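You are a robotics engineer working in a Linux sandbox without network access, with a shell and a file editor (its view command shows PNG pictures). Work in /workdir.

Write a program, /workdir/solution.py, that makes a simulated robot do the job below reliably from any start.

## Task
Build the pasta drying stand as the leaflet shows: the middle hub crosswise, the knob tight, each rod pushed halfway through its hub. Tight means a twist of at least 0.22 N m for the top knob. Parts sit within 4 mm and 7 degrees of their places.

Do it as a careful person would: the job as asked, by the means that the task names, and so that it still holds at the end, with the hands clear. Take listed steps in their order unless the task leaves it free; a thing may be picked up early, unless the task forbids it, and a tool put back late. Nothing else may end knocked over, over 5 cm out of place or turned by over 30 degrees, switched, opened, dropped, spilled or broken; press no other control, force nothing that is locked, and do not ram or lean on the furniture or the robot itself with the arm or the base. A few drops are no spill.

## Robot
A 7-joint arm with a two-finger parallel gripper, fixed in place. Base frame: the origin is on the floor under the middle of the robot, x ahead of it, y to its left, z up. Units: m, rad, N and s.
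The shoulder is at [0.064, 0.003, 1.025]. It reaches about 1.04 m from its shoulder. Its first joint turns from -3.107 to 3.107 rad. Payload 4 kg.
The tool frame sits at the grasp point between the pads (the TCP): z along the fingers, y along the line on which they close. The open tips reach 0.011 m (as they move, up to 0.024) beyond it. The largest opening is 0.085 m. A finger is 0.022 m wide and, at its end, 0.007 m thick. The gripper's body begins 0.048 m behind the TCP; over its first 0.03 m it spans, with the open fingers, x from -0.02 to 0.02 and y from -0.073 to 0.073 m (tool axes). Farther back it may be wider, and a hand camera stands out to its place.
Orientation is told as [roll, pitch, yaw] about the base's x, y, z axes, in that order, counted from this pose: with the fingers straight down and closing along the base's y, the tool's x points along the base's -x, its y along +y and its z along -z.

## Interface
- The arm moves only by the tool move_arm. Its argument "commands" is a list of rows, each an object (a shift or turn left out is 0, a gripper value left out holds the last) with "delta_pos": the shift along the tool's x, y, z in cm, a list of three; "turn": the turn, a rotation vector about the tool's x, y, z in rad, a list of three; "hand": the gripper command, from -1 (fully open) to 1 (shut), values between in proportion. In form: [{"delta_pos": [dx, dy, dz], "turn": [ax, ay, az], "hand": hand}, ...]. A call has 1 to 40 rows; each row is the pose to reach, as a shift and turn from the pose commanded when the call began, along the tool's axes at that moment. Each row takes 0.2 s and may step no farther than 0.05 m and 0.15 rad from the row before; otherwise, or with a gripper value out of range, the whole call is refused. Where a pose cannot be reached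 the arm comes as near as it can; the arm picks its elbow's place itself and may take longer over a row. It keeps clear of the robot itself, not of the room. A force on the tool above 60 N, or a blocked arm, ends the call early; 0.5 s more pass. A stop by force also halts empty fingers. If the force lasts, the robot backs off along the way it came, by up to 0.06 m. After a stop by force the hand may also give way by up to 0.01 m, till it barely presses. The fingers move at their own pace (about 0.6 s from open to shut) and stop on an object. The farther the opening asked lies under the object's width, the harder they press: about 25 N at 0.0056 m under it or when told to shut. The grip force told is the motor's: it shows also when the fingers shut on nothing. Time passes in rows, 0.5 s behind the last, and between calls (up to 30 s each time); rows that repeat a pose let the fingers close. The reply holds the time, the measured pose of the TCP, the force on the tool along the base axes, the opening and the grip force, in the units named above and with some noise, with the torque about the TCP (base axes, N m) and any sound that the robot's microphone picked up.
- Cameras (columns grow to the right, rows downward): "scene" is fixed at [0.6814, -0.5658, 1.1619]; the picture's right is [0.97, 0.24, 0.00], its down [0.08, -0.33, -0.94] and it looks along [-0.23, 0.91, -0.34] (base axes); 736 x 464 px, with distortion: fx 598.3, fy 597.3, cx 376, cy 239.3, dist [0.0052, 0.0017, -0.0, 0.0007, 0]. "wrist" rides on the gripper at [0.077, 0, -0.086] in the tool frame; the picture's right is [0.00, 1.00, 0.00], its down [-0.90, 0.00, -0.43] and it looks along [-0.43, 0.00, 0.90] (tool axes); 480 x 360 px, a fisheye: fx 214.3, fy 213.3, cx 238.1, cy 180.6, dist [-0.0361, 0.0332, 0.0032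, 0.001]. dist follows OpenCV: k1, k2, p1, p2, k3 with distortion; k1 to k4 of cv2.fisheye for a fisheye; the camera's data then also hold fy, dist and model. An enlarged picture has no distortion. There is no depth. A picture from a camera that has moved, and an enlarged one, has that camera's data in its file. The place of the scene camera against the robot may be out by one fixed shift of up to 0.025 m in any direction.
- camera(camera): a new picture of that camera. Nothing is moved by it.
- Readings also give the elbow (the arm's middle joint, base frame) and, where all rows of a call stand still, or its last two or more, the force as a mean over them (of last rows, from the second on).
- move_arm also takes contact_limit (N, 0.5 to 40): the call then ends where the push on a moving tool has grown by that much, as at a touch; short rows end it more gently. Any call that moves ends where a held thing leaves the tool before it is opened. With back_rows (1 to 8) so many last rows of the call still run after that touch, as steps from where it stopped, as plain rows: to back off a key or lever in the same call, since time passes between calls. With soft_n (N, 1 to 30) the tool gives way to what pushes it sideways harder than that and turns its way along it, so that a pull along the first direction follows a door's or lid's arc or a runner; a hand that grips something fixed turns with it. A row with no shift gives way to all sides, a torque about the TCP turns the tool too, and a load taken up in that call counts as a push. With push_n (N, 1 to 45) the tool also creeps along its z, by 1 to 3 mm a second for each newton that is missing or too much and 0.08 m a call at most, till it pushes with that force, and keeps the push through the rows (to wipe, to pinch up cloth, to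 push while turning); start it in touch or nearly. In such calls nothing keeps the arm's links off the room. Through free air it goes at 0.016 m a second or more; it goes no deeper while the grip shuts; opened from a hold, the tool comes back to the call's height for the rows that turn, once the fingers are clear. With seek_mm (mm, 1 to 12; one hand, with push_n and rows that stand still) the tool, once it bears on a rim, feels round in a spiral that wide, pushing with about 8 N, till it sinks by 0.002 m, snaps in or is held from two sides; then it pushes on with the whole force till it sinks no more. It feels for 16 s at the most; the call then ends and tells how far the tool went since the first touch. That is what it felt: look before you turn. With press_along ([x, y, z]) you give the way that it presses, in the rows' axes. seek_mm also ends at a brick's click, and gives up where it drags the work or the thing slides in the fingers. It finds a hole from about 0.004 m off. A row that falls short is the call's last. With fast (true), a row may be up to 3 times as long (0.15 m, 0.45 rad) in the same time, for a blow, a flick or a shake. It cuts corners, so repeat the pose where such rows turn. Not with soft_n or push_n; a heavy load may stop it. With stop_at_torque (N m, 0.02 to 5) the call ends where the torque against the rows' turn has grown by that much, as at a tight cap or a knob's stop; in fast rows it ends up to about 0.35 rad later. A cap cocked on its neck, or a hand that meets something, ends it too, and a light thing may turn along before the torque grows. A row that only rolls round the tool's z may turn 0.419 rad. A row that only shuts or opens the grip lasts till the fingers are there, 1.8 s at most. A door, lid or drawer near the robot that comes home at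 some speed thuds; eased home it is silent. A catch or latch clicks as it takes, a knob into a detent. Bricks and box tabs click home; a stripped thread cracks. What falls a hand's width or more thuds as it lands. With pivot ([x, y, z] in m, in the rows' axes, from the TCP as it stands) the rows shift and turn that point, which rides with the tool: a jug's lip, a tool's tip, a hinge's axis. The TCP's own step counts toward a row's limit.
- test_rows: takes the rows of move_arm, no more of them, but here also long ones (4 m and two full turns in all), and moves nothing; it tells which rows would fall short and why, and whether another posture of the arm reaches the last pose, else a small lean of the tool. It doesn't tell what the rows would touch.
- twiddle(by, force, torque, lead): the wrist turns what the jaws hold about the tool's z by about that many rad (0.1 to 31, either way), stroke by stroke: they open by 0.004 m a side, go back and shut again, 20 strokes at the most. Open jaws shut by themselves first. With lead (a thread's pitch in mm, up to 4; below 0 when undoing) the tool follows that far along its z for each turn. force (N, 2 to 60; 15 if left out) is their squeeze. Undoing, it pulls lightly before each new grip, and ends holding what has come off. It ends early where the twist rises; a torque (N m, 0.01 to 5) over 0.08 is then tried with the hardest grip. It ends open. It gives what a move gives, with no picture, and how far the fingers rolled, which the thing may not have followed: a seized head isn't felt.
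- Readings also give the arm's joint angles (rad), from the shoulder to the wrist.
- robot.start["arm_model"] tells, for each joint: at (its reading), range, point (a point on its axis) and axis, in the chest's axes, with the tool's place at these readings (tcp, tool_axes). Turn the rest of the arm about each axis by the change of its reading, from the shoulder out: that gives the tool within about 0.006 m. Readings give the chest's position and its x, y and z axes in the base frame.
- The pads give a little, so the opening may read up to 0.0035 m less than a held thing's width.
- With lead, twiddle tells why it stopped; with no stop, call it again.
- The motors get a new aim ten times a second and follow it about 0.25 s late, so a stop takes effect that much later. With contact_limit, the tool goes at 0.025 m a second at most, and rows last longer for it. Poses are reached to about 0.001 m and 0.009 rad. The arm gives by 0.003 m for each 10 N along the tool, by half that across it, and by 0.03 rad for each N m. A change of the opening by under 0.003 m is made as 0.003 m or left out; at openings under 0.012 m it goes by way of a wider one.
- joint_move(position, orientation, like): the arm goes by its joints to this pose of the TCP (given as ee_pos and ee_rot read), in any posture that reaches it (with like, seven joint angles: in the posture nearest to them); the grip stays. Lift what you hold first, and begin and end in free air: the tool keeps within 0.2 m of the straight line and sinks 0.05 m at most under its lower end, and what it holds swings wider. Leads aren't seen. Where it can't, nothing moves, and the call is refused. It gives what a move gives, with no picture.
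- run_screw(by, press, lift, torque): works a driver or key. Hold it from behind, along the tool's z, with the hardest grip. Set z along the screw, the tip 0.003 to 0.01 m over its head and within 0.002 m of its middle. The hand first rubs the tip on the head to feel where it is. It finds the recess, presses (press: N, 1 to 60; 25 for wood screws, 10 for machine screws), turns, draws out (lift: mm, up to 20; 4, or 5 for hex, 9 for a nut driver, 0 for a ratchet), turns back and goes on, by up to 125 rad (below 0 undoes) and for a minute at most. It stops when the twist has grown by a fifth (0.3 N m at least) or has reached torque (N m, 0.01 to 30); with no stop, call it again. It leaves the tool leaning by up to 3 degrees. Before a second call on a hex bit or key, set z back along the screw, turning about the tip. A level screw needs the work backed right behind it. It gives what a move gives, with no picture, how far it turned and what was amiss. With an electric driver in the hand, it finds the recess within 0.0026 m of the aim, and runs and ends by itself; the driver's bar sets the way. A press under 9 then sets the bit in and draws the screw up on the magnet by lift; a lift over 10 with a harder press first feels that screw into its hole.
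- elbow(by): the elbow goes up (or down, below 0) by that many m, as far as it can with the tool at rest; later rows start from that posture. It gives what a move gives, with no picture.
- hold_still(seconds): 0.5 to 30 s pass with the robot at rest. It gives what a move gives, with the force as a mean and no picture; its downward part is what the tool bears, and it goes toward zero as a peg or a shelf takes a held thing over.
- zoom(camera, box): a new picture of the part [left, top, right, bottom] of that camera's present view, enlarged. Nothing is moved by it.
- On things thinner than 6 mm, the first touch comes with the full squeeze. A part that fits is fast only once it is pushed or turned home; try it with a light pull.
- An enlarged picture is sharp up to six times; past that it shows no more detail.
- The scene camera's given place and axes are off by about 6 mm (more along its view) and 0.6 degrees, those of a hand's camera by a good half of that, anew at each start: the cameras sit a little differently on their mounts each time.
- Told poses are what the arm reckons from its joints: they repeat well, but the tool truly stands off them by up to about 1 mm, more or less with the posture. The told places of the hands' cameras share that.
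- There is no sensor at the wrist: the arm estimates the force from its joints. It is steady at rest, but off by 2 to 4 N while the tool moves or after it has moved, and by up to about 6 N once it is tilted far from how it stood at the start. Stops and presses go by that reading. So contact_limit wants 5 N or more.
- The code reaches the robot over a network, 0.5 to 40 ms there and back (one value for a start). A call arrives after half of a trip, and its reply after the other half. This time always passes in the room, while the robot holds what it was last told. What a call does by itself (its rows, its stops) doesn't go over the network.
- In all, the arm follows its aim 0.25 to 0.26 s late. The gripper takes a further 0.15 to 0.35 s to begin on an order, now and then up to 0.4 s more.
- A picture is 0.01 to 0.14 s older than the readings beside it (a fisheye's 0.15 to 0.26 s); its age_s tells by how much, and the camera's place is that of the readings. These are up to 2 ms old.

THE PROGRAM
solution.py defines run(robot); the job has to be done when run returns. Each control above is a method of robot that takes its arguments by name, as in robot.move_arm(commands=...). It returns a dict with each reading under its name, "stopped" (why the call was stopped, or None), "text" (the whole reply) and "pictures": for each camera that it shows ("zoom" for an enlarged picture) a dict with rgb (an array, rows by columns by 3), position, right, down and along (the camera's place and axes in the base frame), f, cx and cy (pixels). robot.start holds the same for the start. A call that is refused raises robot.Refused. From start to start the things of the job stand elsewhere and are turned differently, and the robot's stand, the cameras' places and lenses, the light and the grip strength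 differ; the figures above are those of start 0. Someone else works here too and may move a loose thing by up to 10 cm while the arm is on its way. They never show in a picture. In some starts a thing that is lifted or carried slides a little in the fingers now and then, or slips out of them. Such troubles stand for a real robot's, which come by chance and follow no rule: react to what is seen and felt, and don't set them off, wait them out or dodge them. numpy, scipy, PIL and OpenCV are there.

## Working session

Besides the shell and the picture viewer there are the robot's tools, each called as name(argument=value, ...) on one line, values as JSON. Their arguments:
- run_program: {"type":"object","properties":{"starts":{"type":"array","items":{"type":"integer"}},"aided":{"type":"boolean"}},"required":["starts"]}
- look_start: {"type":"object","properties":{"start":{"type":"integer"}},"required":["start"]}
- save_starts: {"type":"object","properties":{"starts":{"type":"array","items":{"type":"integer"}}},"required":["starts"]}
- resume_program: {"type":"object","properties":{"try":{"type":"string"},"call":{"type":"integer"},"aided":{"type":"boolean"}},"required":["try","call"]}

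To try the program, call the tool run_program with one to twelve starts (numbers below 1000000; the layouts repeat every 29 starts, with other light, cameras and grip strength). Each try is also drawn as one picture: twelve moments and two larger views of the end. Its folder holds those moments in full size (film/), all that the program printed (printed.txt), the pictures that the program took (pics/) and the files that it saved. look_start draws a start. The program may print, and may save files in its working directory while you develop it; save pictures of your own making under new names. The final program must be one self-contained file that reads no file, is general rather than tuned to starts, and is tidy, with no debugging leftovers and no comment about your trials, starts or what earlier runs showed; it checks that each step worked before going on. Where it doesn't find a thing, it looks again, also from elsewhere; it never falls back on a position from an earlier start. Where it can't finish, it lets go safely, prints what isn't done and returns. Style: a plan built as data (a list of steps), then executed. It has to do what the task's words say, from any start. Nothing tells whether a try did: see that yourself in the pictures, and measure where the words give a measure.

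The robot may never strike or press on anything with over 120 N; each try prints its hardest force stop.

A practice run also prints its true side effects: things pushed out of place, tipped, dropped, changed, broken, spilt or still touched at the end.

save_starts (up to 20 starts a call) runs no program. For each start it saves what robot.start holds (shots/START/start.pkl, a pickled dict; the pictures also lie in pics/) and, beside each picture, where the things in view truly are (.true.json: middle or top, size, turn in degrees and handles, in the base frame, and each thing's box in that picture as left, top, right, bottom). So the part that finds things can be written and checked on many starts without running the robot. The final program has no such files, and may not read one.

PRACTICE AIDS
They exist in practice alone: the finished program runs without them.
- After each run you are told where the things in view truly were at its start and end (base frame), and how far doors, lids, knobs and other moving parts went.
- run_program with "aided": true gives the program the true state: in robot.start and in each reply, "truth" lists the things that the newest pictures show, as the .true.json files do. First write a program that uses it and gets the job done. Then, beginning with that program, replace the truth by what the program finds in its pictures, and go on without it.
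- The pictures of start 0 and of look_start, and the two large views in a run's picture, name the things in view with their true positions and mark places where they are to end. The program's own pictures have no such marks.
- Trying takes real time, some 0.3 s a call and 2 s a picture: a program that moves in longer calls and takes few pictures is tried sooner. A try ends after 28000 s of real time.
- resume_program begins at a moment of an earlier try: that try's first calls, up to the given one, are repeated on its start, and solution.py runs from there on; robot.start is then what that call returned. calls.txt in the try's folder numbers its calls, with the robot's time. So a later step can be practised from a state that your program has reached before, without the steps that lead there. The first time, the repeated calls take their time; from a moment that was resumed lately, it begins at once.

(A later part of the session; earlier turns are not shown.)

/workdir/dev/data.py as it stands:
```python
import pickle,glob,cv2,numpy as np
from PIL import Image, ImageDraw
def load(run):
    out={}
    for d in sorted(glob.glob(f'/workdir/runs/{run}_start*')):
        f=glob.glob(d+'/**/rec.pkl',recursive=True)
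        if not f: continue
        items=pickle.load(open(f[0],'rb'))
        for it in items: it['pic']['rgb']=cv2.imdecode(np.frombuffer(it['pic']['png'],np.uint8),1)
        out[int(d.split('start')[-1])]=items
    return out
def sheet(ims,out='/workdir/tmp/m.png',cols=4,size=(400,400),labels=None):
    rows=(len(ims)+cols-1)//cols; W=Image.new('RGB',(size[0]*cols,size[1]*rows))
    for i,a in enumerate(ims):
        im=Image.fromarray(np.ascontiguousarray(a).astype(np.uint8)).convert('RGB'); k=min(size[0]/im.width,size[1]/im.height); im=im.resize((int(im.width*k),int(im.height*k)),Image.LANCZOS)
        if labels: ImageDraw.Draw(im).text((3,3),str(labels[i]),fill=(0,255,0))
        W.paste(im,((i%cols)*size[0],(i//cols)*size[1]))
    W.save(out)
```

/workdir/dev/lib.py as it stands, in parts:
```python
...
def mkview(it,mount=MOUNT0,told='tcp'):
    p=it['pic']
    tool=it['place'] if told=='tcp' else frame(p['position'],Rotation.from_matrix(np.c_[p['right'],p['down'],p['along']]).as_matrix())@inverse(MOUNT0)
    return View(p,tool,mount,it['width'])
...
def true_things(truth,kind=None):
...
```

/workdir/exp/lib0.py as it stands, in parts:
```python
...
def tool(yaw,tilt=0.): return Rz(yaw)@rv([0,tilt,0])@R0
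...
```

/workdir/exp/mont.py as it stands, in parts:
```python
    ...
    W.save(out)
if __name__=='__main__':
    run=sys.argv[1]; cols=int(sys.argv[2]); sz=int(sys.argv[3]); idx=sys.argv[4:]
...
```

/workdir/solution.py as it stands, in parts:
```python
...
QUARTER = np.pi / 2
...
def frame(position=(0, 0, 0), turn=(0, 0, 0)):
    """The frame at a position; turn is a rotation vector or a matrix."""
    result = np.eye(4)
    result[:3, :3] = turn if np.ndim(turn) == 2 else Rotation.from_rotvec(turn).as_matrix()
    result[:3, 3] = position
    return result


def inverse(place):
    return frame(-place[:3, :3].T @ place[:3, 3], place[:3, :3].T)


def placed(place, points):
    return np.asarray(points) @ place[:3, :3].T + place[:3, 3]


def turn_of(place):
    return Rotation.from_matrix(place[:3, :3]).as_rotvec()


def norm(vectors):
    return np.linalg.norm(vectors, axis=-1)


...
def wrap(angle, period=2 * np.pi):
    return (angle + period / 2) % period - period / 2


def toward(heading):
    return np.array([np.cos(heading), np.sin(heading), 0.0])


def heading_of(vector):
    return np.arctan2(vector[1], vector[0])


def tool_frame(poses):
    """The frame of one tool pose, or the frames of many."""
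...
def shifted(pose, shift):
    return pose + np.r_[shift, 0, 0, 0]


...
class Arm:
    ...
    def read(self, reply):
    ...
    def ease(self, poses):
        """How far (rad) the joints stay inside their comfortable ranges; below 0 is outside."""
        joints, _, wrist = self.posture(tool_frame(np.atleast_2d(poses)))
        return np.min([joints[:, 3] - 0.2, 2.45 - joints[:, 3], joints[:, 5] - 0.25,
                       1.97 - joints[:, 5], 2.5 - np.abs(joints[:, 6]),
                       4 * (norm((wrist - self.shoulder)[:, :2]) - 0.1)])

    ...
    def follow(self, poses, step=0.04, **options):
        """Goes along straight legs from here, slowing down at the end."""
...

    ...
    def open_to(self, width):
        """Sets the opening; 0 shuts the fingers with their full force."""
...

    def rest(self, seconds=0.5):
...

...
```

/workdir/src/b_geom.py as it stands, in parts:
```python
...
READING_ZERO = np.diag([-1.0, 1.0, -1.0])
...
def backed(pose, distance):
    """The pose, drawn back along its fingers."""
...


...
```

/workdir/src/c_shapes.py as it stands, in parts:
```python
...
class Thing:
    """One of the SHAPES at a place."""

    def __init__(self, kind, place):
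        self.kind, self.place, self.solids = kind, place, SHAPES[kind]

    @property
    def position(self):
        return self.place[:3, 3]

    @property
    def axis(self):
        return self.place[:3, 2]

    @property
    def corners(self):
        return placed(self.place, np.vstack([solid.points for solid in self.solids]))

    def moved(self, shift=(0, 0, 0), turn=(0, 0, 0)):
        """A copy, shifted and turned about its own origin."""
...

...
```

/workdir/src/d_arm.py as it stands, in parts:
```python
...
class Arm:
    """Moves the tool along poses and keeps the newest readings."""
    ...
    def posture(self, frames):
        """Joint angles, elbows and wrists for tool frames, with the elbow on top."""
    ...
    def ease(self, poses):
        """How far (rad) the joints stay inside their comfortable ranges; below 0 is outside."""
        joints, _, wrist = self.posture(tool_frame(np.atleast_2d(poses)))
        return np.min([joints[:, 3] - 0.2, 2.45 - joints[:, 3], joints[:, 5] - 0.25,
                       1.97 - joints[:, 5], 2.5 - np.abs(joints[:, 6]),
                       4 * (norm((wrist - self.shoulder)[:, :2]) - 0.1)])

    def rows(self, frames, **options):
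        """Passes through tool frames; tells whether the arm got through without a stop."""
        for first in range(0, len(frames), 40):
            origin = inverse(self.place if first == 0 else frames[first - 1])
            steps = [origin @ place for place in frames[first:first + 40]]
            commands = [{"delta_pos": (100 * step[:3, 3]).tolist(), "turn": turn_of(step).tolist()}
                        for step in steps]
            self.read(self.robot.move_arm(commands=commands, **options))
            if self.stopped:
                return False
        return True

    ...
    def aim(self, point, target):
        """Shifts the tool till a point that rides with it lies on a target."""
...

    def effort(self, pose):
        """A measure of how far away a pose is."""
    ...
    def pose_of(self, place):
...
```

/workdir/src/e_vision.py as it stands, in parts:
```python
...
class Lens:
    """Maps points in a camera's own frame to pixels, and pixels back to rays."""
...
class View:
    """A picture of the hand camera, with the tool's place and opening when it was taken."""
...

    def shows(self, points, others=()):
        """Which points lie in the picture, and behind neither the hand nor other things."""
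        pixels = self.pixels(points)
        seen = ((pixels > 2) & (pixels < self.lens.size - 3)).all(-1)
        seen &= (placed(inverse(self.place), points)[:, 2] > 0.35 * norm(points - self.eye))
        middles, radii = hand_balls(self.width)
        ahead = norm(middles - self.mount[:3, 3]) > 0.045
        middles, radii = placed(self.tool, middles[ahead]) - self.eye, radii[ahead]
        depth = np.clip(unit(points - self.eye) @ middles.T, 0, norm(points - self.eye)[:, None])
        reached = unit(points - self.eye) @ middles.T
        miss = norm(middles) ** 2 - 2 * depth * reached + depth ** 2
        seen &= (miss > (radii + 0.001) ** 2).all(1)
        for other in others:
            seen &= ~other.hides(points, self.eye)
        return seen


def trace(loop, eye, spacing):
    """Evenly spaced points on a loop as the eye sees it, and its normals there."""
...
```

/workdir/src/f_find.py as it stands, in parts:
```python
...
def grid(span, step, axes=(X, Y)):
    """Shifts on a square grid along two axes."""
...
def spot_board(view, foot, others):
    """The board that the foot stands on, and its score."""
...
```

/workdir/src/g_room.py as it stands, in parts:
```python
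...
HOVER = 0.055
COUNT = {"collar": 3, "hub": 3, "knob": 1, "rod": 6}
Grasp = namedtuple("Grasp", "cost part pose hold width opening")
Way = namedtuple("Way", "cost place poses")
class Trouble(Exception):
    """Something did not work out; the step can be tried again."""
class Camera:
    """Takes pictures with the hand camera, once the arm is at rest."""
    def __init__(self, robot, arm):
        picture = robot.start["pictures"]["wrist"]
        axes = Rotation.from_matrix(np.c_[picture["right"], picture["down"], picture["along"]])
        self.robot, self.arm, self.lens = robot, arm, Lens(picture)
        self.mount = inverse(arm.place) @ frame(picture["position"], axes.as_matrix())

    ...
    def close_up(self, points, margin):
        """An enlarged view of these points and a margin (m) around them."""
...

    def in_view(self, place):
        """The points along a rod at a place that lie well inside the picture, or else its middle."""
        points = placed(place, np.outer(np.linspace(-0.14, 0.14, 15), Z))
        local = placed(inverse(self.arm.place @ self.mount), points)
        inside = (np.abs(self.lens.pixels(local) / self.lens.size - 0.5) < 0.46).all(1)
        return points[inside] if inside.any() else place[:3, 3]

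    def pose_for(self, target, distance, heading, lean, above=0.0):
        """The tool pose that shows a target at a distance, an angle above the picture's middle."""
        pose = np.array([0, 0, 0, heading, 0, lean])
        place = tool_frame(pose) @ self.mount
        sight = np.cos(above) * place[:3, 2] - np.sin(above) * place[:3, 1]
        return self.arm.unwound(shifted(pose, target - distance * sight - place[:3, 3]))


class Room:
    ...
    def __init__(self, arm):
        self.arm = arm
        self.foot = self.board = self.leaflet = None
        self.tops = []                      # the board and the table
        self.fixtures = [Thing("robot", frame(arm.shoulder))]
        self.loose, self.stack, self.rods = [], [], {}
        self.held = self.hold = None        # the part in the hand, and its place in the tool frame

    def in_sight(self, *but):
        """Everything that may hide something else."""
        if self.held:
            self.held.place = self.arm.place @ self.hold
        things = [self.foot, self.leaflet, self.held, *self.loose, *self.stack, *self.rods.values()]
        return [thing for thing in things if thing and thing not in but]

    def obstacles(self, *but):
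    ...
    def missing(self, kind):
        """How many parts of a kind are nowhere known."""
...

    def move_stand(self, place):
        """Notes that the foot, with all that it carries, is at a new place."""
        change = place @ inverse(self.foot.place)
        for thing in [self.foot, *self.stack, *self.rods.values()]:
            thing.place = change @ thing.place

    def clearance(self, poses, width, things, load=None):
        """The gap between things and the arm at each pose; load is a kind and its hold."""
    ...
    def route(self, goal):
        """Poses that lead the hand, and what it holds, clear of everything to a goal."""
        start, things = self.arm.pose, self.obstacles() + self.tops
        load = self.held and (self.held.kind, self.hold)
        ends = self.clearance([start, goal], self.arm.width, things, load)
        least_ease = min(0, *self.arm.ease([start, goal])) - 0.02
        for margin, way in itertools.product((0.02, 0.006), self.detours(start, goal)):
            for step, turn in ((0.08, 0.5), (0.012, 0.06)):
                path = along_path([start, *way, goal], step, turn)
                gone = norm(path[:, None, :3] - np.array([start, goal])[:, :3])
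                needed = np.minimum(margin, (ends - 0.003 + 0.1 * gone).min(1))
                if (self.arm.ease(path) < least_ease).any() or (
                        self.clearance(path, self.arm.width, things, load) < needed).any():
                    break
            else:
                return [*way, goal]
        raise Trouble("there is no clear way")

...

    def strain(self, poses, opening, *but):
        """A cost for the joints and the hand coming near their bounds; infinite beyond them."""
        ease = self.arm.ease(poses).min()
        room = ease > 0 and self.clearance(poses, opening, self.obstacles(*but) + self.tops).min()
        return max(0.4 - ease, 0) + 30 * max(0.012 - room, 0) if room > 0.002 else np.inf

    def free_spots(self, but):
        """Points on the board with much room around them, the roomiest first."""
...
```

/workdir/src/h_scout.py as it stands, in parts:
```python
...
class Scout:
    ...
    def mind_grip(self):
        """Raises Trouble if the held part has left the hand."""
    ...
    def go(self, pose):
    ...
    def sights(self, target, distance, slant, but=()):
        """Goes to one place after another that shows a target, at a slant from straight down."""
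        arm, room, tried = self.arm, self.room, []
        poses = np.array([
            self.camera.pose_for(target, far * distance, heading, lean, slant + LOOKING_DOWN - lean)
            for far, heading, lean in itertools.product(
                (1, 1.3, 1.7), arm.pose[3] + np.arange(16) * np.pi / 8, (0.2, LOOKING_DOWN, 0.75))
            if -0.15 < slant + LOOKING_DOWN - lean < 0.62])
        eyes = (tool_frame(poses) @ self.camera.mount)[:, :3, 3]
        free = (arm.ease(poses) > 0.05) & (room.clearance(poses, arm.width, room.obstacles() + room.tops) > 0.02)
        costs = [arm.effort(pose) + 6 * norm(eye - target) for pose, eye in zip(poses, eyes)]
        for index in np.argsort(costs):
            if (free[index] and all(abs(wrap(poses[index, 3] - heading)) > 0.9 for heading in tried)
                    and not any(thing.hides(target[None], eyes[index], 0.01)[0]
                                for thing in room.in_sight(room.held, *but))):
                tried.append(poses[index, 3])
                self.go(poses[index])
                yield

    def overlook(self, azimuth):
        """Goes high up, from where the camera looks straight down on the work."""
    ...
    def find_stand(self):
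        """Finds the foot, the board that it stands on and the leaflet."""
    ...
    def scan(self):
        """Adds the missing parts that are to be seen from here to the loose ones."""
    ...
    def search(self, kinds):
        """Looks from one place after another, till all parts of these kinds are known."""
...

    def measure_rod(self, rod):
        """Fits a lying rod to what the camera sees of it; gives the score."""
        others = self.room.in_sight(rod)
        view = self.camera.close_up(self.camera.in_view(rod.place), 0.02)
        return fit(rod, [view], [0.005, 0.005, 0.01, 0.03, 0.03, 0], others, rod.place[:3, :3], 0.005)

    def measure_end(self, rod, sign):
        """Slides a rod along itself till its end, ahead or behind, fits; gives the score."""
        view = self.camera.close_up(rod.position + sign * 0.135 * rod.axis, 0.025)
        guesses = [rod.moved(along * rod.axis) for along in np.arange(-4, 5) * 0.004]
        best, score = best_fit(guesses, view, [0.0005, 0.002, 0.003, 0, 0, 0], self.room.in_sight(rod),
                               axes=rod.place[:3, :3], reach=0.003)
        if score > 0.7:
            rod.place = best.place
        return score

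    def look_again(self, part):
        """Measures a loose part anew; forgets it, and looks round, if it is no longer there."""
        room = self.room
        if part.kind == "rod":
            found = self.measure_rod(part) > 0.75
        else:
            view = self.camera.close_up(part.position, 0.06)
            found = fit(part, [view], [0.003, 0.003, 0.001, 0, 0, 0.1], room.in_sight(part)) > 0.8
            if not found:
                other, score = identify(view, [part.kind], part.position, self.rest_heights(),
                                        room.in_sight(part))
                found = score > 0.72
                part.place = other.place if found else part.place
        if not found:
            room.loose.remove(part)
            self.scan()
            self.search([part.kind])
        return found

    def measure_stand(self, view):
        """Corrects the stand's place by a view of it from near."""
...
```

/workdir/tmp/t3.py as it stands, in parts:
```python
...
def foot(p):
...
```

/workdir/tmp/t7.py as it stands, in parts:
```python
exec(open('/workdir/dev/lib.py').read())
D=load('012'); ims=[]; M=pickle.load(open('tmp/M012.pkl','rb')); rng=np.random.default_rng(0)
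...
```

```bash
cd /workdir && python3 - <<'E'
def sub(path, old, new, n=1):
    s=open(path).read(); assert s.count(old)==n,(path,old,s.count(old)); open(path,'w').write(s.replace(old,new))
G='src/g_room.py'
s=open(G).read()
a=s.index('    def in_view('); b=s.index('    def pose_for(')
s=s[:a]+'''    def shows(self, points, others=()):
        """Which of the points a picture from here would show."""
        return View(self.first, self.arm.place, self.mount, self.arm.width).shows(points, others)

    def rod_in_view(self, rod):
        """The points along a rod that a picture from here would show, or else its middle."""
        points = rod.position + np.outer(np.linspace(-0.14, 0.14, 29), rod.axis)
        seen = self.shows(points)
        return points[seen] if seen.any() else rod.position

'''+s[b:]
open(G,'w').write(s)
sub(G,'self.robot, self.arm, self.lens = robot, arm, Lens(picture)','self.robot, self.arm, self.first, self.lens = robot, arm, picture, Lens(picture)')
sub(G,'''    def in_sight(self, *but):''','''    @property
    def load(self):
        return self.held and (self.held.kind, self.hold)

    def in_sight(self, *but):''')
sub(G,'''        start, things = self.arm.pose, self.obstacles() + self.tops
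        load = self.held and (self.held.kind, self.hold)
''','''        start, things, load = self.arm.pose, self.obstacles() + self.tops, self.load
''')
sub(G,'''        self.loose, self.stack, self.rods = [], [], {}
''','''        self.loose, self.stack, self.rods = [], [], {}
        self.rack = []                      # where the rods lay at first
''')
H='src/h_scout.py'
sub(H,'''        free = (arm.ease(poses) > 0.05) & (room.clearance(poses, arm.width, room.obstacles() + room.tops) > 0.02)
''','''        gaps = room.clearance(poses, arm.width, room.obstacles() + room.tops, room.load)
        free = (arm.ease(poses) > 0.05) & (gaps > 0.02)
''')
s=open(H).read()
a=s.index('    def measure_rod('); b=s.index('    def look_again(')
s=s[:a]+'''    def measure_rod(self, rod):
        """Fits a lying rod to what the camera sees of it; gives the score."""
        view = self.camera.close_up(self.camera.rod_in_view(rod), 0.02)
        return fit(rod, [view], [0.003, 0.005, 0.01, 0.03, 0.015, 0], self.room.in_sight(rod),
                   rod.place[:3, :3], 0.006)

    def measure_end(self, rod):
        """Slides a rod along itself till its nearest end in view fits; tells whether one does."""
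        others = self.room.in_sight(rod)
        ends = [rod.position + along * rod.axis for along in (-0.14, 0.14)]
        ends = [end for end in ends
                if self.camera.shows(end + np.outer([-0.015, 0, 0.015], rod.axis), others).all()]
        if not ends:
            return False
        view = self.camera.close_up(min(ends, key=lambda end: norm(end - self.arm.pose[:3])), 0.025)
        guesses = [rod.moved(along * rod.axis) for along in np.arange(-4, 5) * 0.004]
        best, score = best_fit(guesses, view, [0.0005, 0.003, 0.003, 0, 0, 0], others,
                               axes=rod.place[:3, :3], reach=0.003)
        if score > 0.7:
            rod.place = rod.moved(rod.axis * ((best.position - rod.position) @ rod.axis)).place
        return score > 0.7

'''+s[b:]
s=s.replace('''            found = self.measure_rod(part) > 0.75
''','''            found = self.measure_rod(part) > 0.7
            if found:
                self.measure_end(part)
''')
s=s.replace('''            room.loose.remove(part)
            self.scan()''','''            room.forget(part)
            self.scan()''')
open(H,'w').write(s)
sub(G,'''    def move_stand(''','''    def forget(self, part):
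        self.loose = [thing for thing in self.loose if thing is not part]
        self.rods = {hole: rod for hole, rod in self.rods.items() if rod is not part}

    def move_stand(''')
E
cat > src/i_hand.py <<'E'


# ---------------------------------------------------------------- handling parts

DEPTHS = (0.012, 0.016, 0.020, 0.024)
MANNERS = {"collar": dict(leans=(0.35, 0.5, 0.2), depths=DEPTHS),
           "hub": dict(leans=(0.35, 0.5, 0.2), depths=DEPTHS),
           "knob": dict(leans=(0, 0.15, 0.35), depths=(0.0085, 0.013, 0.018)),
           "rod": dict(leans=(0.44, 0.6, 0.28), depths=(0.012, 0.014), offsets=(0.02,))}
ANY_MANNER = dict(leans=(0, 0.35, -0.35, 0.7, 0.87, -0.7), depths=(0.004, 0.008, *DEPTHS))
SLACK = 0.014


class Hand(Scout):
    """Takes parts and lets them go. A function ways(grasp) tells where a part so held can go."""

    def choose(self, parts, manner, ways):
        """The best grasp, of any of the parts, that leaves a way to go on; or None."""
        grasps = [grasp for part in parts for grasp in self.room.grasps(part, **manner)]
        best, least = None, np.inf
        for grasp in sorted(grasps, key=lambda grasp: grasp.cost):
            if grasp.cost < least:
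                cost = grasp.cost + min((way.cost for way in ways(grasp)), default=np.inf)
                if cost < least:
                    best, least = grasp, cost
        return best

    def best_way(self, ways):
        """The best way for the held part, or None."""
        arm, room = self.arm, self.room
        grasp = Grasp(0, room.held, arm.pose, room.hold, arm.width, arm.width + SLACK)
        return min((way for way in ways(grasp) if way.cost < np.inf), default=None,
                   key=lambda way: way.cost + arm.effort(way.poses[0]) / 2)

    def feel(self, shift, limit=6, step=0.003):
        """Shifts the tool slowly; tells whether it met nothing."""
        free = self.arm.shift(shift, step, contact_limit=limit)
        self.mind_grip()
        return free

    def close_on(self, grasp):
        """Goes down from the hover onto a part and grips it."""
        arm, room = self.arm, self.room
        if arm.follow([grasp.pose], 0.006, contact_limit=8):
            arm.open_to(0)
            if -0.005 < arm.width - grasp.width < 0.003:
                miss = inverse(arm.place) @ tool_frame(grasp.pose)
                room.forget(grasp.part)
                room.held = grasp.part
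                room.hold = frame(miss[:3, 3] * (X + Z), turn_of(miss) * Y) @ grasp.hold
                return
            arm.open_to(grasp.opening)
        arm.follow([backed(arm.pose, HOVER)])
        raise Trouble("the fingers did not close on the part")

    def grip(self, parts, manner, ways):
        """Grips one of the parts that parts() lists, after a look from just above it.

        Tells whether any of them can be gripped in this manner.
        """
        arm, seen = self.arm, None
        for _ in range(10):
            grasp = seen and self.choose([seen], manner, ways) or self.choose(parts(), manner, ways)
            if not grasp:
                return False
            hover = backed(grasp.pose, HOVER)
            is_near = grasp.part is seen and arm.effort(hover) < 0.06
            if abs(arm.width - grasp.opening) > 0.003:
                arm.open_to(grasp.opening)
            self.go(hover)
            if is_near:
                self.close_on(grasp)
                return True
            seen = grasp.part if self.look_again(grasp.part) else None
        raise Trouble("the part keeps moving")

    def lift(self):
        """Lifts the held part straight up; off the post, if it is on it."""
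        offset = placed(self.arm.place, self.room.hold[:3, 3]) - self.room.foot.position
        self.arm.shift((STUD_TOP + 0.025 - offset[2] if norm(offset[:2]) < 0.008 else 0.045) * Z, 0.02)
        self.mind_grip()

    def measure_hold(self, *also):
        """Measures how the part lies in the fingers, in a view that shows other points too."""
        arm, room = self.arm, self.room
        arm.rest()
        self.mind_grip()
        others, part, axes = room.in_sight(room.held), room.held, arm.place[:3, :3]
        points = self.camera.rod_in_view(part) if part.kind == "rod" else part.corners
        view = self.camera.close_up(np.vstack([points, *also]), 0.014)
        spread = np.array([0.002, 0.0005, 0.002, 0.005, 0.03, 0.005])
        found, score = best_fit([part.moved()], view, spread, others, axes=axes)
        if score < 0.8:
            slid = [part.moved(shift, pitch * axes[:, 1]) for pitch in (0, -0.25, 0.25)
                    for shift in grid(0.007, 0.007, axes.T[::2])]
            found, score = best_fit(slid, view, spread * [2, 1, 2, 1, 5, 1], others, axes=axes)
        if score < 0.55:
            raise Trouble("the held part is not to be made out")
        room.hold = inverse(arm.place) @ found.place
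        return view

    def release(self, away=HOVER):
        """Opens the fingers a little and draws them back; gives the part, where it was let go."""
        arm, room = self.arm, self.room
        part, room.held = room.held, None
        part.place = arm.place @ room.hold
        arm.open_to(arm.width + SLACK)
        arm.follow([backed(arm.pose, away)], 0.02)
        return part

    def resting_places(self, grasp):
        """The ways to put a part down: a rod on the rack, others on the board, upright if possible."""
        arm, room, kind, hold = self.arm, self.room, grasp.part.kind, grasp.hold
        if kind == "rod":
            places = [slot @ frame(turn=flip * np.pi * X) for slot in room.rack for flip in (0, 1)]
        else:
            upright = hold[:3, 2] if abs(hold[1, 2]) < 0.7 else hold[:3, 0]
            leans = wrap(np.arctan2(upright[0], -upright[2]) + np.arange(4) * QUARTER)
            turns = [(tool_frame([0, 0, 0, heading, 0, lean]) @ hold)[:3, :3]
                     for lean in leans[np.abs(leans) < 1.2] for heading in np.arange(8) * np.pi / 4]
            places = [frame(spot + Z * (np.abs(turn[2]) @ SIZE[kind]) / 2, turn)
                      for spot in room.free_spots(grasp.part) for turn in turns]
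        for place in places:
            pose = shifted(arm.pose_of(place @ inverse(hold)), 0.001 * Z)
            poses = [shifted(pose, 0.03 * Z), pose, backed(pose, HOVER)]
            up = {"rod": 1, "knob": place[2, 2]}.get(kind, abs(place[2, 2]))
            if room.clearance(pose, grasp.width, room.in_sight(grasp.part), (kind, hold))[0] > 0.004:
                yield Way(5 * (1 - up) + room.strain(poses, grasp), place, poses)

    def set_down(self):
        way = self.best_way(self.resting_places)
        if not way:
            raise Trouble("there is no place to put the part")
        self.go(way.poses[0])
        self.feel(way.poses[1][:3] - self.arm.pose[:3])
        self.room.loose.append(self.release())

    def fetch(self, kind, ways):
        """Gets a part into the hand so that it has a way to go on, turning it over if need be."""
        room = self.room

        def parts():
            return [part for part in room.loose if part.kind == kind]

        for _ in range(4):
            if room.held and room.held.kind == kind and self.best_way(ways):
                return
            if room.held:
                self.measure_hold()
                self.set_down()
            self.search([kind])
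            if not (self.grip(parts, MANNERS[kind], ways)
                    or self.grip(parts, ANY_MANNER, self.resting_places)):
                break
            self.lift()
        raise Trouble(f"no {kind} can be taken")
E
cat > src/j_job.py <<'E'


# ---------------------------------------------------------------- the job

STACK = ["collar", "hub", "collar", "hub", "collar", "hub", "knob"]
KNOB_LEVEL = len(STACK) - 1
KNOB_TORQUE, KNOB_LEAD = 0.35, 1.25
DROOP = 0.03
STROKE_MANNER = dict(leans=(0.44, 0.6, 0.28), depths=(0.008,),
                     offsets=(-0.11, -0.12, -0.09, -0.07, -0.05, -0.03, -0.01))
ASIDE = [(0, 0), (0, 0), (1, 0), (-1, 0), (0, 1), (0, -1)]
TRIES = 8


def seat_height(level):
    heights = [SIZE[kind][2] for kind in STACK[:level + 1]]
    return SOCKET_TOP + sum(heights) - heights[-1] / 2


def rod_frame(position, ahead):
    return frame(position, heading_of(ahead) * Z) @ frame(turn=QUARTER * Y)


class Job(Hand):
    """The steps of the plan, each with its check. Every step can be begun anew after a Trouble."""

    is_tight = False

    # ---- getting ready

    def survey(self):
        room = self.room
        if not room.tops:
            self.find_stand()
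        self.search(COUNT)
        room.rack = [rod.place.copy() for rod in room.loose if rod.kind == "rod"
                     and rod.position[2] - room.foot.position[2] > RACK_HEIGHT - 0.006]
        room.fixtures[1:] = [Thing("rails", place) for place in room.rack]

    def is_surveyed(self):
        return self.room.missing(STACK[0]) < COUNT[STACK[0]]

    # ---- collars and hubs

    def seats(self, level, grasp):
        """The ways to bring a part onto the post: a pose to look from, the entry, and the end."""
        arm, room, kind = self.arm, self.room, STACK[level]
        half = SIZE[kind][2] / 2
        if kind == "knob":
            yaws, end = np.arange(12) * np.pi / 6, STUD_TOP - 0.007 + half
        else:
            yaws = QUARTER * (np.arange(4) if kind == "collar" else np.array([0, 2]) + level // 2)
            end = max(seat_height(level) + 0.001, POST_TOP - 0.012 - half)
        for yaw in yaws:
            place = room.foot.place @ frame(end * Z, yaw * Z)
            last = arm.pose_of(place @ inverse(grasp.hold))
            entry = shifted(last, (STUD_TOP + 0.005 + half - end) * Z)
            poses = [shifted(entry, 0.003 * Z - 0.045 * toward(entry[3])), entry, last]
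            if abs(last[4]) < 0.3 and -0.2 < last[5] < 1:
                yield Way(room.strain(poses, grasp), place, poses)

    def put_on_post(self, level):
        """Leads a part over the top of the post; the hand still holds it then."""
        arm, room, kind = self.arm, self.room, STACK[level]
        ways = partial(self.seats, level)
        rim, depth = (STUD_TOP, 0.005) if kind == "knob" else (POST_TOP, 0.008)
        for aside in ASIDE:
            self.fetch(kind, ways)
            self.go(self.best_way(ways).poses[0])
            self.measure_stand(self.measure_hold(room.foot.position + POST_TOP * Z))
            way = self.best_way(ways)
            if not way:
                continue
            self.go(way.poses[1])
            bottom = placed(room.hold, -SIZE[kind][2] / 2 * Z)
            mouth = placed(room.foot.place, [*np.multiply(aside, 0.0015), rim])
            if self.feel(mouth + 0.004 * Z - placed(arm.place, bottom)):
                arm.aim(bottom, mouth + 0.004 * Z)
                self.feel(-(0.004 + depth) * Z, step=0.002)
                if placed(arm.place, bottom)[2] < mouth[2] - depth + 0.002:
                    self.feel((way.poses[2][2] - arm.pose[2]) * Z, limit=8, step=0.005)
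                    return
            arm.shift((way.poses[1][2] - arm.pose[2]) * Z)
        raise Trouble("the part does not go onto the post")

    def thread(self, level):
        room = self.room
        if len(room.stack) == level:
            self.put_on_post(level)
            part = self.release()
            part.place = frame(room.foot.position + seat_height(level) * Z,
                               heading_of(part.place[:3, 0]) * Z)
            room.stack.append(part)

    def is_seated(self, level):
        """Looks for the part on its seat; one that hangs higher counts as loose again."""
        room = self.room
        part = room.stack[level]
        for _ in itertools.islice(self.sights(part.position, 0.2, 0.6, room.in_sight()), 3):
            found = part.moved()
            score = fit(found, [self.camera.close_up(part.position, 0.045)],
                        [0.001, 0.001, 0.003, 0.01, 0.01, 0.05], room.in_sight(part))
            if score > 0.6 and norm(found.position - part.position) < 0.003:
                return True
        room.stack.remove(part)
        guesses = [part.moved(height * Z) for height in np.arange(0.006, 0.3 - seat_height(level), 0.006)]
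        view = self.camera.close_up([guesses[0].position, guesses[-1].position], 0.04)
        found, score = best_fit(guesses, view, [0.002, 0.002, 0.005, 0.1, 0.1, 0.2], room.in_sight())
        if score > 0.7:
            room.loose.append(found)
        return False

    # ---- the knob

    def knob_gap(self):
        """Measures how far the knob is still above its seat."""
        room = self.room
        knob, seat = room.stack[KNOB_LEVEL], room.foot.position + seat_height(KNOB_LEVEL) * Z
        guesses = [Thing("knob", frame(seat + gap * Z)) for gap in (0, 0.004, 0.008)]
        found, score = best_fit(guesses, self.camera.close_up(seat, 0.035),
                                [0.0005, 0.0005, 0.003, 0.02, 0.02, 0], room.in_sight(knob))
        if score < 0.55:
            room.stack.remove(knob)
            raise Trouble("the knob is not on the post")
        knob.place = frame(np.r_[seat[:2], found.position[2]])
        return found.position[2] - seat[2]

    def surround_knob(self):
        """Sets the open fingers round the knob, as upright as the arm's reach lets it."""
        arm = self.arm
        point = self.room.stack[KNOB_LEVEL].position + 0.0085 * Z
        poses = [np.r_[point, arm.azimuth(point), 0, lean] for lean in np.arange(0, 0.2, 0.01)]
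        pose = next((pose for pose in poses if arm.ease(pose)[0] > -0.05), poses[-1])
        if norm(arm.pose[:3] - point) > 0.015:
            arm.open_to(SIZE["knob"][0] + SLACK)
            self.go(backed(pose, 0.035))
        arm.follow([pose], 0.01)
        arm.aim(0 * Z, point)

    def screw_knob(self):
        arm, room = self.arm, self.room
        if len(room.stack) == KNOB_LEVEL:
            self.put_on_post(KNOB_LEVEL)
            room.stack.append(self.release(away=0))
        self.is_tight = False
        for _ in range(8):
            self.surround_knob()
            arm.read(self.robot.twiddle(by=31, force=15, torque=KNOB_TORQUE, lead=KNOB_LEAD))
            resists = "torque" in (arm.stopped or "")
            if self.knob_gap() < 0.002 and resists:
                self.is_tight = True
                break
        azimuth = arm.azimuth(arm.pose)
        arm.follow([np.r_[arm.pose[:3], azimuth, 0, 0.05], np.r_[arm.pose[:3] + 0.045 * Z, azimuth, 0, 0.25]])
        self.overlook(azimuth)

    def is_knob_tight(self):
        return self.is_tight and self.is_seated(KNOB_LEVEL)

    # ---- rods

    def hole(self, level, side):
        return placed(self.room.stack[level].place, side * HOLE_OFFSET * X)

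    def entries(self, level, side, grasp):
        """The ways to bring a rod's tip through a hole: the pose before it, and the one behind."""
        arm, room = self.arm, self.room
        hole, hub = self.hole(level, side), room.stack[level]
        for sign, roll in itertools.product((1, -1), (0, 0.35, -0.35)):
            ahead = sign * hub.place[:3, 1]
            place = rod_frame(hole - SIZE["rod"][2] / 2 * ahead, ahead) @ frame(turn=roll * Z)
            pose = arm.pose_of(place @ inverse(grasp.hold))
            poses = [shifted(pose, depth * ahead) for depth in (-0.034, 0.018, -0.05)]
            gaps = room.clearance(poses, grasp.width, room.obstacles(grasp.part, hub), ("rod", grasp.hold))
            if gaps.min() > 0.002:
                yield Way(abs(roll) + room.strain(poses, grasp), place, poses)

    def measure_hub(self, level):
        """The hub of a level as it is seen from here, or None."""
        hub = self.room.stack[level]
        found, score = best_fit([hub.moved()], self.camera.close_up(hub.corners, 0.01),
                                [0.003, 0.003, 0, 0, 0, 0.05], self.room.in_sight(hub))
        return found if score > 0.5 else None

    def push_rod(self, level, shift):
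        """Pushes the held rod along; tells whether it slid, and the stand stayed where it was."""
        hub = self.feel(shift, step=0.004) and self.measure_hub(level)
        return bool(hub) and norm(hub.position - self.room.stack[level].position) < 0.003

    def leave_rod(self, level, side):
        """Lets a rod go in its hole, where it droops while its middle is outside the hub."""
        rod, hole = self.release(), self.hole(level, side)
        along = (rod.position - hole) @ rod.axis
        droop = DROOP * np.sign(along) * (abs(along) > SIZE["hub"][1] / 2)
        rod.place = rod_frame(hole, rod.axis) @ frame(turn=droop * Y) @ frame(along * Z)
        self.room.rods[level, side] = rod

    def start_rod(self, level, side):
        """Leads a rod's tip through its hole, and lets it rest there."""
        arm, room = self.arm, self.room
        ways = partial(self.entries, level, side)
        for aside in ASIDE:
            self.fetch("rod", ways)
            self.go(self.best_way(ways).poses[0])
            self.measure_hold()
            hub = self.measure_hub(level)
            if not hub:
                raise Trouble("the hub is not where it was")
            room.stack[level].place = hub.place
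            way = self.best_way(ways)
            if not way:
                continue
            self.go(way.poses[0])
            tip, ahead = placed(room.hold, SIZE["rod"][2] / 2 * Z), way.place[:3, 2]
            before = self.hole(level, side) - 0.024 * ahead
            arm.aim(tip, before + way.place[:3, :2] @ np.multiply(aside, 0.002))
            if self.push_rod(level, 0.014 * ahead) and self.push_rod(level, 0.028 * ahead):
                return self.leave_rod(level, side)
            arm.follow([way.poses[0]], 0.01)
        raise Trouble("the rod does not go into its hole")

    def strokes(self, level, side, grasp):
        """The ways to level a rod and push it toward its middle; the longer ones cost less."""
        hole, place = self.hole(level, side), tool_frame(grasp.pose) @ grasp.hold
        ahead = self.room.stack[level].place[:3, 1]
        ahead = ahead * np.sign(ahead @ place[:3, 2])
        along = (place[:3, 3] - hole) @ ahead
        first = self.arm.pose_of(rod_frame(hole + along * ahead, ahead) @ inverse(grasp.hold))
        for share in (1, 0.8, 0.65, 0.5, 0.35):
            last = shifted(first, -share * along * ahead)
            strain = self.room.strain([first, (first + last) / 2, last, backed(last, HOVER)], grasp)
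            yield Way((share < 1) + 3 * (1 - share) + strain, place, [first, last])

    def stroke(self, level, side):
        """Grips a rod anew and pushes it on, as far toward its middle as the hand can."""
        arm, room = self.arm, self.room
        ways = partial(self.strokes, level, side)
        if not self.grip(lambda: [rod for hole, rod in room.rods.items() if hole == (level, side)],
                         STROKE_MANNER, ways):
            raise Trouble("the rod cannot be gripped")
        way = self.best_way(ways)
        if way:
            arm.follow([way.poses[0]])
            count = int(norm(way.poses[1] - way.poses[0]) / 0.045) + 1
            for pose in np.linspace(*way.poses, count + 1)[1:]:
                before = arm.pose
                if not self.push_rod(level, pose[:3] - arm.pose[:3]):
                    arm.follow([before], 0.005)
                    break
        self.leave_rod(level, side)

    def off_centre(self, level, side):
        rod = self.room.rods[level, side]
        return abs((rod.position - self.hole(level, side)) @ rod.axis)

    def fit_rod(self, level, side):
        if (level, side) not in self.room.rods:
            self.start_rod(level, side)
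        for _ in range(4):
            if self.off_centre(level, side) > 0.002:
                self.stroke(level, side)

    def is_centred(self, level, side):
        """Looks at an end of the rod; a rod that is not to be seen counts as lost."""
        rod = self.room.rods[level, side]
        ends = sorted((rod.position + along * rod.axis for along in (-0.14, 0.14)),
                      key=lambda end: norm(end - self.arm.pose[:3]))
        tours = [itertools.islice(self.sights(end, 0.2, 0, [rod]), 2) for end in ends]
        is_near = norm(ends[0] - self.arm.pose[:3]) < 0.1
        for _ in itertools.chain([None] * int(is_near), *tours):
            if self.measure_end(rod):
                return self.off_centre(level, side) <= 0.002
        self.room.forget(rod)
        return False

    # ---- the end

    def withdraw(self):
        if self.room.held:
            self.set_down()
        if self.room.tops:
            self.overlook(self.arm.azimuth(self.room.foot.position))
        self.arm.open_to(0.085)

    def is_clear(self):
        return self.room.clearance(self.arm.pose, self.arm.width, self.room.obstacles())[0] > 0.03

    def carry_out(self, step):
        """Does a step till its check passes; tells whether it did."""
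        for _ in range(TRIES):
            try:
                step.action(self, *step.arguments)
                if step.check(self, *step.arguments):
                    return True
            except (Trouble, self.robot.Refused) as trouble:
                print(f"{step.what}: {trouble}")
        return False


Step = namedtuple("Step", "what action check arguments")
HOLES = [(f"{which} rod of the {name} hub", level, side)
         for name, level in (("lowest", 1), ("middle", 3), ("top", 5))
         for which, side in (("first", 1), ("second", -1))]
PLAN = [
    Step("find the foot and the parts", Job.survey, Job.is_surveyed, ()),
    Step("put the first collar on the post", Job.thread, Job.is_seated, (0,)),
    Step("put the lowest hub on the post", Job.thread, Job.is_seated, (1,)),
    Step("put the second collar on the post", Job.thread, Job.is_seated, (2,)),
    Step("put the middle hub on the post, crosswise", Job.thread, Job.is_seated, (3,)),
    Step("put the third collar on the post", Job.thread, Job.is_seated, (4,)),
    Step("put the top hub on the post", Job.thread, Job.is_seated, (5,)),
    Step("screw the knob on, tight", Job.screw_knob, Job.is_knob_tight, ()),
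    *[Step(f"push the {name} halfway through", Job.fit_rod, Job.is_centred, hole) for name, *hole in HOLES],
    *[Step(f"see that the {name} is still centred", Job.fit_rod, Job.is_centred, hole) for name, *hole in HOLES],
    Step("draw the hand clear", Job.withdraw, Job.is_clear, ()),
]


def run(robot):
    job = Job(robot)
    for number, step in enumerate(PLAN):
        if not job.carry_out(step):
            job.carry_out(PLAN[-1])
            print("Not done: " + "; ".join(left.what for left in PLAN[number:-1] or PLAN[-1:]))
            return
    print("The stand is built.")
E
python3 - <<'E'
def sub(path, old, new, n=1):
    s=open(path).read(); assert s.count(old)==n,(path,old,s.count(old)); open(path,'w').write(s.replace(old,new))
sub('/workdir/src/g_room.py','''    def strain(self, poses, opening, *but):''','''    def strain(self, poses, grasp):''')
sub('/workdir/src/g_room.py','''        room = ease > 0 and self.clearance(poses, opening, self.obstacles(*but) + self.tops).min()
''','''        things = self.obstacles(grasp.part) + self.tops
        room = ease > 0 and self.clearance(poses, grasp.opening, things).min()
''')
E
cat > dev/trace.py <<'E'


# ---- dev tracing
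import pickle as _pickle, time as _time, traceback as _tb, sys as _sys
np.set_printoptions(precision=1, suppress=True, linewidth=200)
_L = open('log.txt', 'w'); _S = dict(t=0, n=0, depth=0, truth=None, job=None, views=[], t0=_time.time(), quiet=0)
_NAMES = {'marble foot': 'foot', 'collar': 'collar', 'hub': 'hub', 'top knob': 'knob', 'drying rod': 'rod'}
def _log(*a): print('%6.1f #%d %s' % (_S['t'], _S['n'], ' ' * _S['depth']), *a, file=_L, flush=True)
def _err(thing):
    T = [t for t in _S['truth'] or [] if _NAMES.get(t['name']) == thing.kind]
    if not T: return ''
    c = lambda t: np.array(t['centre']) - (0.138 * Z if thing.kind == 'foot' else 0)
    t = min(T, key=lambda t: norm(c(t) - thing.position))
    return 'err %s tilt %s' % ((thing.position - c(t)) * 1000, t['tilt'])
class _Robot:
    def __init__(s, r): s.r, s.start, s.Refused = r, r.start, r.Refused
    def __getattr__(s, name):
        def call(**kw):
            _S['n'] += 1; r = getattr(s.r, name)(**kw); _S['t'] = r.get('t', _S['t'])
            if r.get('truth'): _S['truth'] = r['truth']
            if r.get('stopped') or r.get('heard') or name == 'twiddle':
                _log('!!', name, r.get('stopped'), r.get('heard'), r.get('ee_pos'), r.get('grip_width'), r.get('fingers rolled', ''), r.get('joint angles') if name == 'twiddle' else '')
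            if name in ('camera', 'zoom'): _S['pic'] = list(r['pictures'].values())[0]
            return r
        return call
def _wrap(cls, name, show=lambda a: ''):
    f = getattr(cls, name)
    def g(self, *a, **k):
        _log(name, show(a)); _S['depth'] += 1
        try: return f(self, *a, **k)
        except Trouble as e:
            if not getattr(e, 'seen', 0): _log('TROUBLE', e); e.seen = 1
            raise
        finally: _S['depth'] -= 1
    setattr(cls, name, g)
_P = lambda p: '%s %s' % (np.round(p[:3] * 1000).astype(int), np.round(np.degrees(p[3:])).astype(int))
_wrap(Scout, 'go', lambda a: _P(a[0]))
_wrap(Job, 'carry_out', lambda a: '===== %s (real %d)' % (a[0].what, _time.time() - _S['t0']))
_wrap(Hand, 'close_on', lambda a: '%s %s w %.3f cost %.2f' % (a[0].part.kind, _P(a[0].pose), a[0].width, a[0].cost))
for _n in _TRACED: _wrap(next(c for c in (Scout, Hand, Job) if _n in c.__dict__), _n)
def _keep(f):
    def g(self, *a):
        v = f(self, *a); p = dict(_S['pic']); p['png'] = cv2.imencode('.jpg', p.pop('rgb'), [1, 96])[1].tobytes(); v.number = len(_S['views'])
        _S['views'].append(dict(pic=p, place=v.tool.copy(), mount=v.mount.copy(), width=v.width, truth=_S['truth'], n=_S['n'], fits=[]))
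        return v
    return g
Camera.wide, Camera.close_up = _keep(Camera.wide), _keep(Camera.close_up)
def _note(what, thing, first, view, score, others):
    _log('%s v%d %s %.2f' % (what, view.number, thing.kind, score), thing.position * 1000, 'moved', (thing.position - first[:3, 3]) * 1000,
         np.degrees(turn_of(thing.place @ inverse(first))), _err(thing))
    _S['views'][view.number]['fits'].append(dict(kind=thing.kind, place=thing.place.copy(), first=first, score=score, mount=view.mount.copy(), others=[(o.kind, o.place.copy()) for o in others]))
_fit, _best_fit, _identify = fit, best_fit, identify
def fit(thing, views, spread, others=(), *a, **k):
    first = thing.place.copy(); score = _fit(thing, views, spread, others, *a, **k)
    if not _S['quiet']: _note('fit', thing, first, views[0], score, others)
    return score
def best_fit(guesses, view, spread, others=(), **k):
    first = guesses[len(guesses) // 2].place.copy() if guesses else None
    _S['quiet'] += 1; thing, score = _best_fit(guesses, view, spread, others, **k); _S['quiet'] -= 1
    if thing and not _S['quiet']: _note('best/%d' % len(guesses), thing, first, view, score, others)
    return thing, score
def identify(view, kinds, position, heights, others):
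    _S['quiet'] += 1; thing, score = _identify(view, kinds, position, heights, others); _S['quiet'] -= 1
    if thing: _note('identify', thing, frame(position), view, score, others)
    return thing, score
_run = run
def run(robot):
    try: _run(_Robot(robot))
    except Exception: _log(_tb.format_exc()); print(_tb.format_exc()[-600:])
    finally: _pickle.dump(_S['views'], open('views.pkl', 'wb')); _log('real', _time.time() - _S['t0'])
E
cat > build.sh <<'E'
#!/bin/bash
# ./build.sh [dev] [extra python]
cd /workdir; cat src/[a-z]_*.py > solution.py
if [ "$1" = dev ]; then
  echo "_TRACED = 'scan search calibrate look_again measure_end measure_hold measure_stand set_down is_seated knob_gap start_rod stroke push_rod is_centred release fetch'.split()" >> solution.py
  cat dev/trace.py >> solution.py; echo "$2" >> solution.py
fi
python3 -m py_compile solution.py && wc -l solution.py
E
chmod +x build.sh; ./build.sh; python3 -m pyflakes solution.py 2>&1 | head
```

```text
1607 solution.py
python3.13: No module named pyflakes
```

```bash
cd /workdir && wc -l src/*.py && cat > dev/fake.py <<'E'
# kinematic dry run of the planner on the true layouts
import sys, json, pickle, time
exec(open('/workdir/dev/lib.py').read())
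class Fake:
    class Refused(Exception): pass
    def __init__(s, n):
        s.start = pickle.load(open(f'/workdir/shots/{n}/start.pkl','rb')); s.arm = Arm(s); s.place = s.arm.place; s.width = 0.085; s.rows = 0; s.job = None; s.minease = 9
    def reply(s, stopped=None):
        j = s.arm.posture(s.place[None])[0][0]
        return {'ee_pos': s.place[:3,3], 'ee_rot': Rotation.from_matrix(s.place[:3,:3] @ READING_ZERO).as_euler('xyz'), 'grip_width': s.width, 'joint angles': j, 'stopped': stopped}
    def move_arm(s, commands, **k):
        base = s.place; prev = np.eye(4)
        for c in commands:
            st = frame(np.array(c.get('delta_pos', [0,0,0]))/100, c.get('turn', [0,0,0])); d = inverse(prev) @ st; prev = st
            assert norm(d[:3,3]) <= 0.05 and norm(turn_of(d)) <= 0.15, d
            s.place = base @ st; s.rows += 1
            if 'hand' in c: s.width = (1 - c['hand']) * 0.0425 or s.job.next_width
        return s.reply()
    def hold_still(s, seconds): return s.reply()
    def joint_move(s, position, orientation, like): s.place = frame(position, Rotation.from_euler('xyz', orientation).as_matrix() @ READING_ZERO); return s.reply()
    def twiddle(s, **k): return s.reply('torque')
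class Dry(Job):
    def find_stand(s):
        r = s.room; T = s.T; s.overlook(0.8)
        r.foot = true_things(T, 'foot')[0]; yaw = heading_of(r.foot.place[:3,0]); yaw += round((s.arm.azimuth(r.foot.position) - yaw) / QUARTER) * QUARTER
        r.foot.place = frame(r.foot.position, yaw*Z)
        rods = true_things(T, 'rod'); u = toward(-np.pi/4); c = np.mean([x.position for x in rods], 0)
        b = c - 0.27*u; b[2] = 0.752; r.board = Thing('board', frame(b, -np.pi/4*Z)); r.tops = [r.board, Thing('table', r.board.place)]
        v = toward(np.pi/4); l = b + 0.165*v + LEAF*u; l[2] = 0.7455
        r.leaflet = Thing('leaflet', frame(l, -np.pi/4*Z) @ frame(turn=-0.523*X))
        r.loose = [t for t in true_things(T) if t.kind in ('collar','hub','knob')] + [Thing('rod', rod_frame(x.position, v)) for x in rods]
    def search(s, kinds): pass
    def look_again(s, part): return True
    def close_on(s, g):
        s.next_width = g.width; s.out.append('%s[%d,%d,w%d,d%d%s]' % (g.part.kind[0], np.degrees(g.pose[3]), np.degrees(g.pose[5]), g.width*1000, round(norm(g.hold[:3,3])*1000), '')); Job.close_on(s, g)
    def measure_hold(s, *a): pass
    def measure_stand(s, v): pass
    def measure_hub(s, level): return s.room.stack[level].moved()
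    def measure_end(s, rod): return True
    def knob_gap(s): return 0
    def set_down(s): s.out.append('SETDOWN'); Job.set_down(s)
    def is_seated(s, level):
        next(s.sights(s.room.stack[level].position, 0.2, 0.6, s.room.in_sight())); return True
    def release(s, **k):
        s.out.append('>(%d,%d,%d)' % tuple(np.degrees(s.arm.pose[3:]))); return Job.release(s, **k)
LEAF = 0.0
if __name__ == '__main__':
  for n in map(int, sys.argv[1:]):
    f = Fake(n); j = f.job = Dry(f); j.out = []; j.T = json.load(open(f'/workdir/shots/{n}/pics/000_scene.true.json'))['things']; t = time.time()
    ok = all(j.carry_out(step) or print('FAILED', step.what) for step in PLAN)
    print(n, ok, f.rows, '%.0fs' % (time.time() - t), ' '.join(j.out).replace(' >', '>') if len(sys.argv) < 5 or not ok else (len(j.out), j.out.count('SETDOWN')), flush=True)
E
python3 - <<'E'
exec(open('/workdir/dev/lib.py').read())
D=load('012'); M=pickle.load(open('/workdir/tmp/M012.pkl','rb')); u=toward(-np.pi/4); v=toward(np.pi/4)
for s,its in D.items():
    m,fp,lp=M[s]; f=Thing('foot',fp); L=Thing('leaflet',lp); t=time.time()
    b,sc=spot_board(mkview(its[0],m),f,[f,L]); c=np.mean([x.position for x in true_things(its[0]['truth'],'rod')],0)
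    print(s,'%.2f'%sc,np.degrees(heading_of(b.place[:3,0])).round(1),'board-rack',(b.position-c)@u*1000,(b.position-c)@v*1000,'leaf',(L.position-b.position)@u*1000,(L.position-b.position)@v*1000,'%.1fs'%(time.time()-t))
E
```

```text
   16 src/a_head.py
   87 src/b_geom.py
  158 src/c_shapes.py
  111 src/d_arm.py
  186 src/e_vision.py
  163 src/f_find.py
  199 src/g_room.py
  205 src/h_scout.py
  156 src/i_hand.py
  326 src/j_job.py
 1607 total
29 0.87 134.9 board-rack -269.5417650457713 1.058538896132872 leaf -1.231547263287677 163.32218011176988 1.7s
30 0.84 135.0 board-rack -271.0897508064488 1.2684617208697204 leaf -0.894950465698172 163.06403433542982 1.6s
32 0.89 135.0 board-rack -268.9722787218682 -0.22243164212479236 leaf -2.041888074242666 163.13281951143776 1.5s
33 0.91 135.2 board-rack -270.5607595562462 1.0962021414588436 leaf -1.8135819425182114 163.68190648506285 1.4s
35 0.77 135.0 board-rack -270.38897594684613 2.6577809517627298 leaf -0.7785711977014641 162.86284203952127 1.5s
36 0.92 134.8 board-rack -270.60751738548544 0.9460890116427346 leaf -0.27640107815011344 162.769904831534 1.5s
37 0.82 134.9 board-rack -269.6953470723361 1.5799156936296204 leaf -1.0916682102154813 162.73148753323773 1.5s
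42 0.91 134.9 board-rack -270.6327543258413 1.6707363640100885 leaf 8.527604329977041 166.4088952208 1.5s
48 0.84 135.0 board-rack -269.62450414014285 -0.3821608630062047 leaf -0.7962562308688613 165.03417591953385 1.6s
51 0.88 135.2 board-rack -270.0051096793986 1.828047040259346 leaf -5.006068121999474 164.68859763098078 1.5s
55 0.92 135.2 board-rack -271.32050135690037 1.7498444475943065 leaf -0.6598003892689221 162.8391866956882 1.5s
56 0.73 135.2 board-rack -270.60039752826066 -0.6872532256587104 leaf 15.684487565091443 169.27652553668932 1.8s
```

```bash
cd /workdir && export OMP_NUM_THREADS=1 OPENBLAS_NUM_THREADS=1 && (timeout 500 python3 dev/fake.py 0 13 > tmp/f1.txt 2>&1 & timeout 500 python3 dev/fake.py 27 8 > tmp/f2.txt 2>&1; wait); cat tmp/f1.txt tmp/f2.txt | cut -c1-900
```

```text
Traceback (most recent call last):
  File "/workdir/dev/fake.py", line 50, in <module>
    ok = all(j.carry_out(step) or print('FAILED', step.what) for step in PLAN)
  File "/workdir/dev/fake.py", line 50, in <genexpr>
    ok = all(j.carry_out(step) or print('FAILED', step.what) for step in PLAN)
             ~~~~~~~~~~~^^^^^^
  File "<string>", line 1573, in carry_out
  File "<string>", line 1370, in thread
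  File "<string>", line 1349, in put_on_post
  File "<string>", line 1277, in fetch
  File "<string>", line 1195, in grip
  File "<string>", line 947, in go
  File "<string>", line 852, in route
TypeError: Value after * must be an iterable, not numpy.float64
Traceback (most recent call last):
  File "/workdir/dev/fake.py", line 50, in <module>
    ok = all(j.carry_out(step) or print('FAILED', step.what) for step in PLAN)
  File "/workdir/dev/fake.py", line 50, in <genexpr>
    ok = all(j.carry_out(step) or print('FAILED', step.what) for step in PLAN)
             ~~~~~~~~~~~^^^^^^
  File "<string>", line 1573, in carry_out
  File "<string>", line 1370, in thread
  File "<string>", line 1349, in put_on_post
  File "<string>", line 1277, in fetch
  File "<string>", line 1195, in grip
  File "<string>", line 947, in go
  File "<string>", line 852, in route
TypeError: Value after * must be an iterable, not numpy.float64
```

```bash
cd /workdir && sed -i 's/4 \* (norm((wrist - self.shoulder)\[:, :2\]) - 0.1)\])/4 * (norm((wrist - self.shoulder)[:, :2]) - 0.1)], axis=0)/' src/d_arm.py && grep -n "axis=0" src/d_arm.py; export OMP_NUM_THREADS=1 OPENBLAS_NUM_THREADS=1 && (timeout 500 python3 dev/fake.py 0 13 > tmp/f1.txt 2>&1 & timeout 500 python3 dev/fake.py 27 8 > tmp/f2.txt 2>&1; wait); cat tmp/f1.txt tmp/f2.txt | cut -c1-900
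```

```text
57:                       4 * (norm((wrist - self.shoulder)[:, :2]) - 0.1)], axis=0)
Traceback (most recent call last):
  File "/workdir/dev/fake.py", line 50, in <module>
    ok = all(j.carry_out(step) or print('FAILED', step.what) for step in PLAN)
  File "/workdir/dev/fake.py", line 50, in <genexpr>
    ok = all(j.carry_out(step) or print('FAILED', step.what) for step in PLAN)
             ~~~~~~~~~~~^^^^^^
  File "<string>", line 1574, in carry_out
  File "<string>", line 1382, in is_seated
  File "<string>", line 759, in close_up
AttributeError: 'Fake' object has no attribute 'zoom'
Traceback (most recent call last):
  File "/workdir/dev/fake.py", line 50, in <module>
    ok = all(j.carry_out(step) or print('FAILED', step.what) for step in PLAN)
  File "/workdir/dev/fake.py", line 50, in <genexpr>
    ok = all(j.carry_out(step) or print('FAILED', step.what) for step in PLAN)
             ~~~~~~~~~~~^^^^^^
  File "<string>", line 1574, in carry_out
  File "<string>", line 1382, in is_seated
  File "<string>", line 759, in close_up
AttributeError: 'Fake' object has no attribute 'zoom'
```

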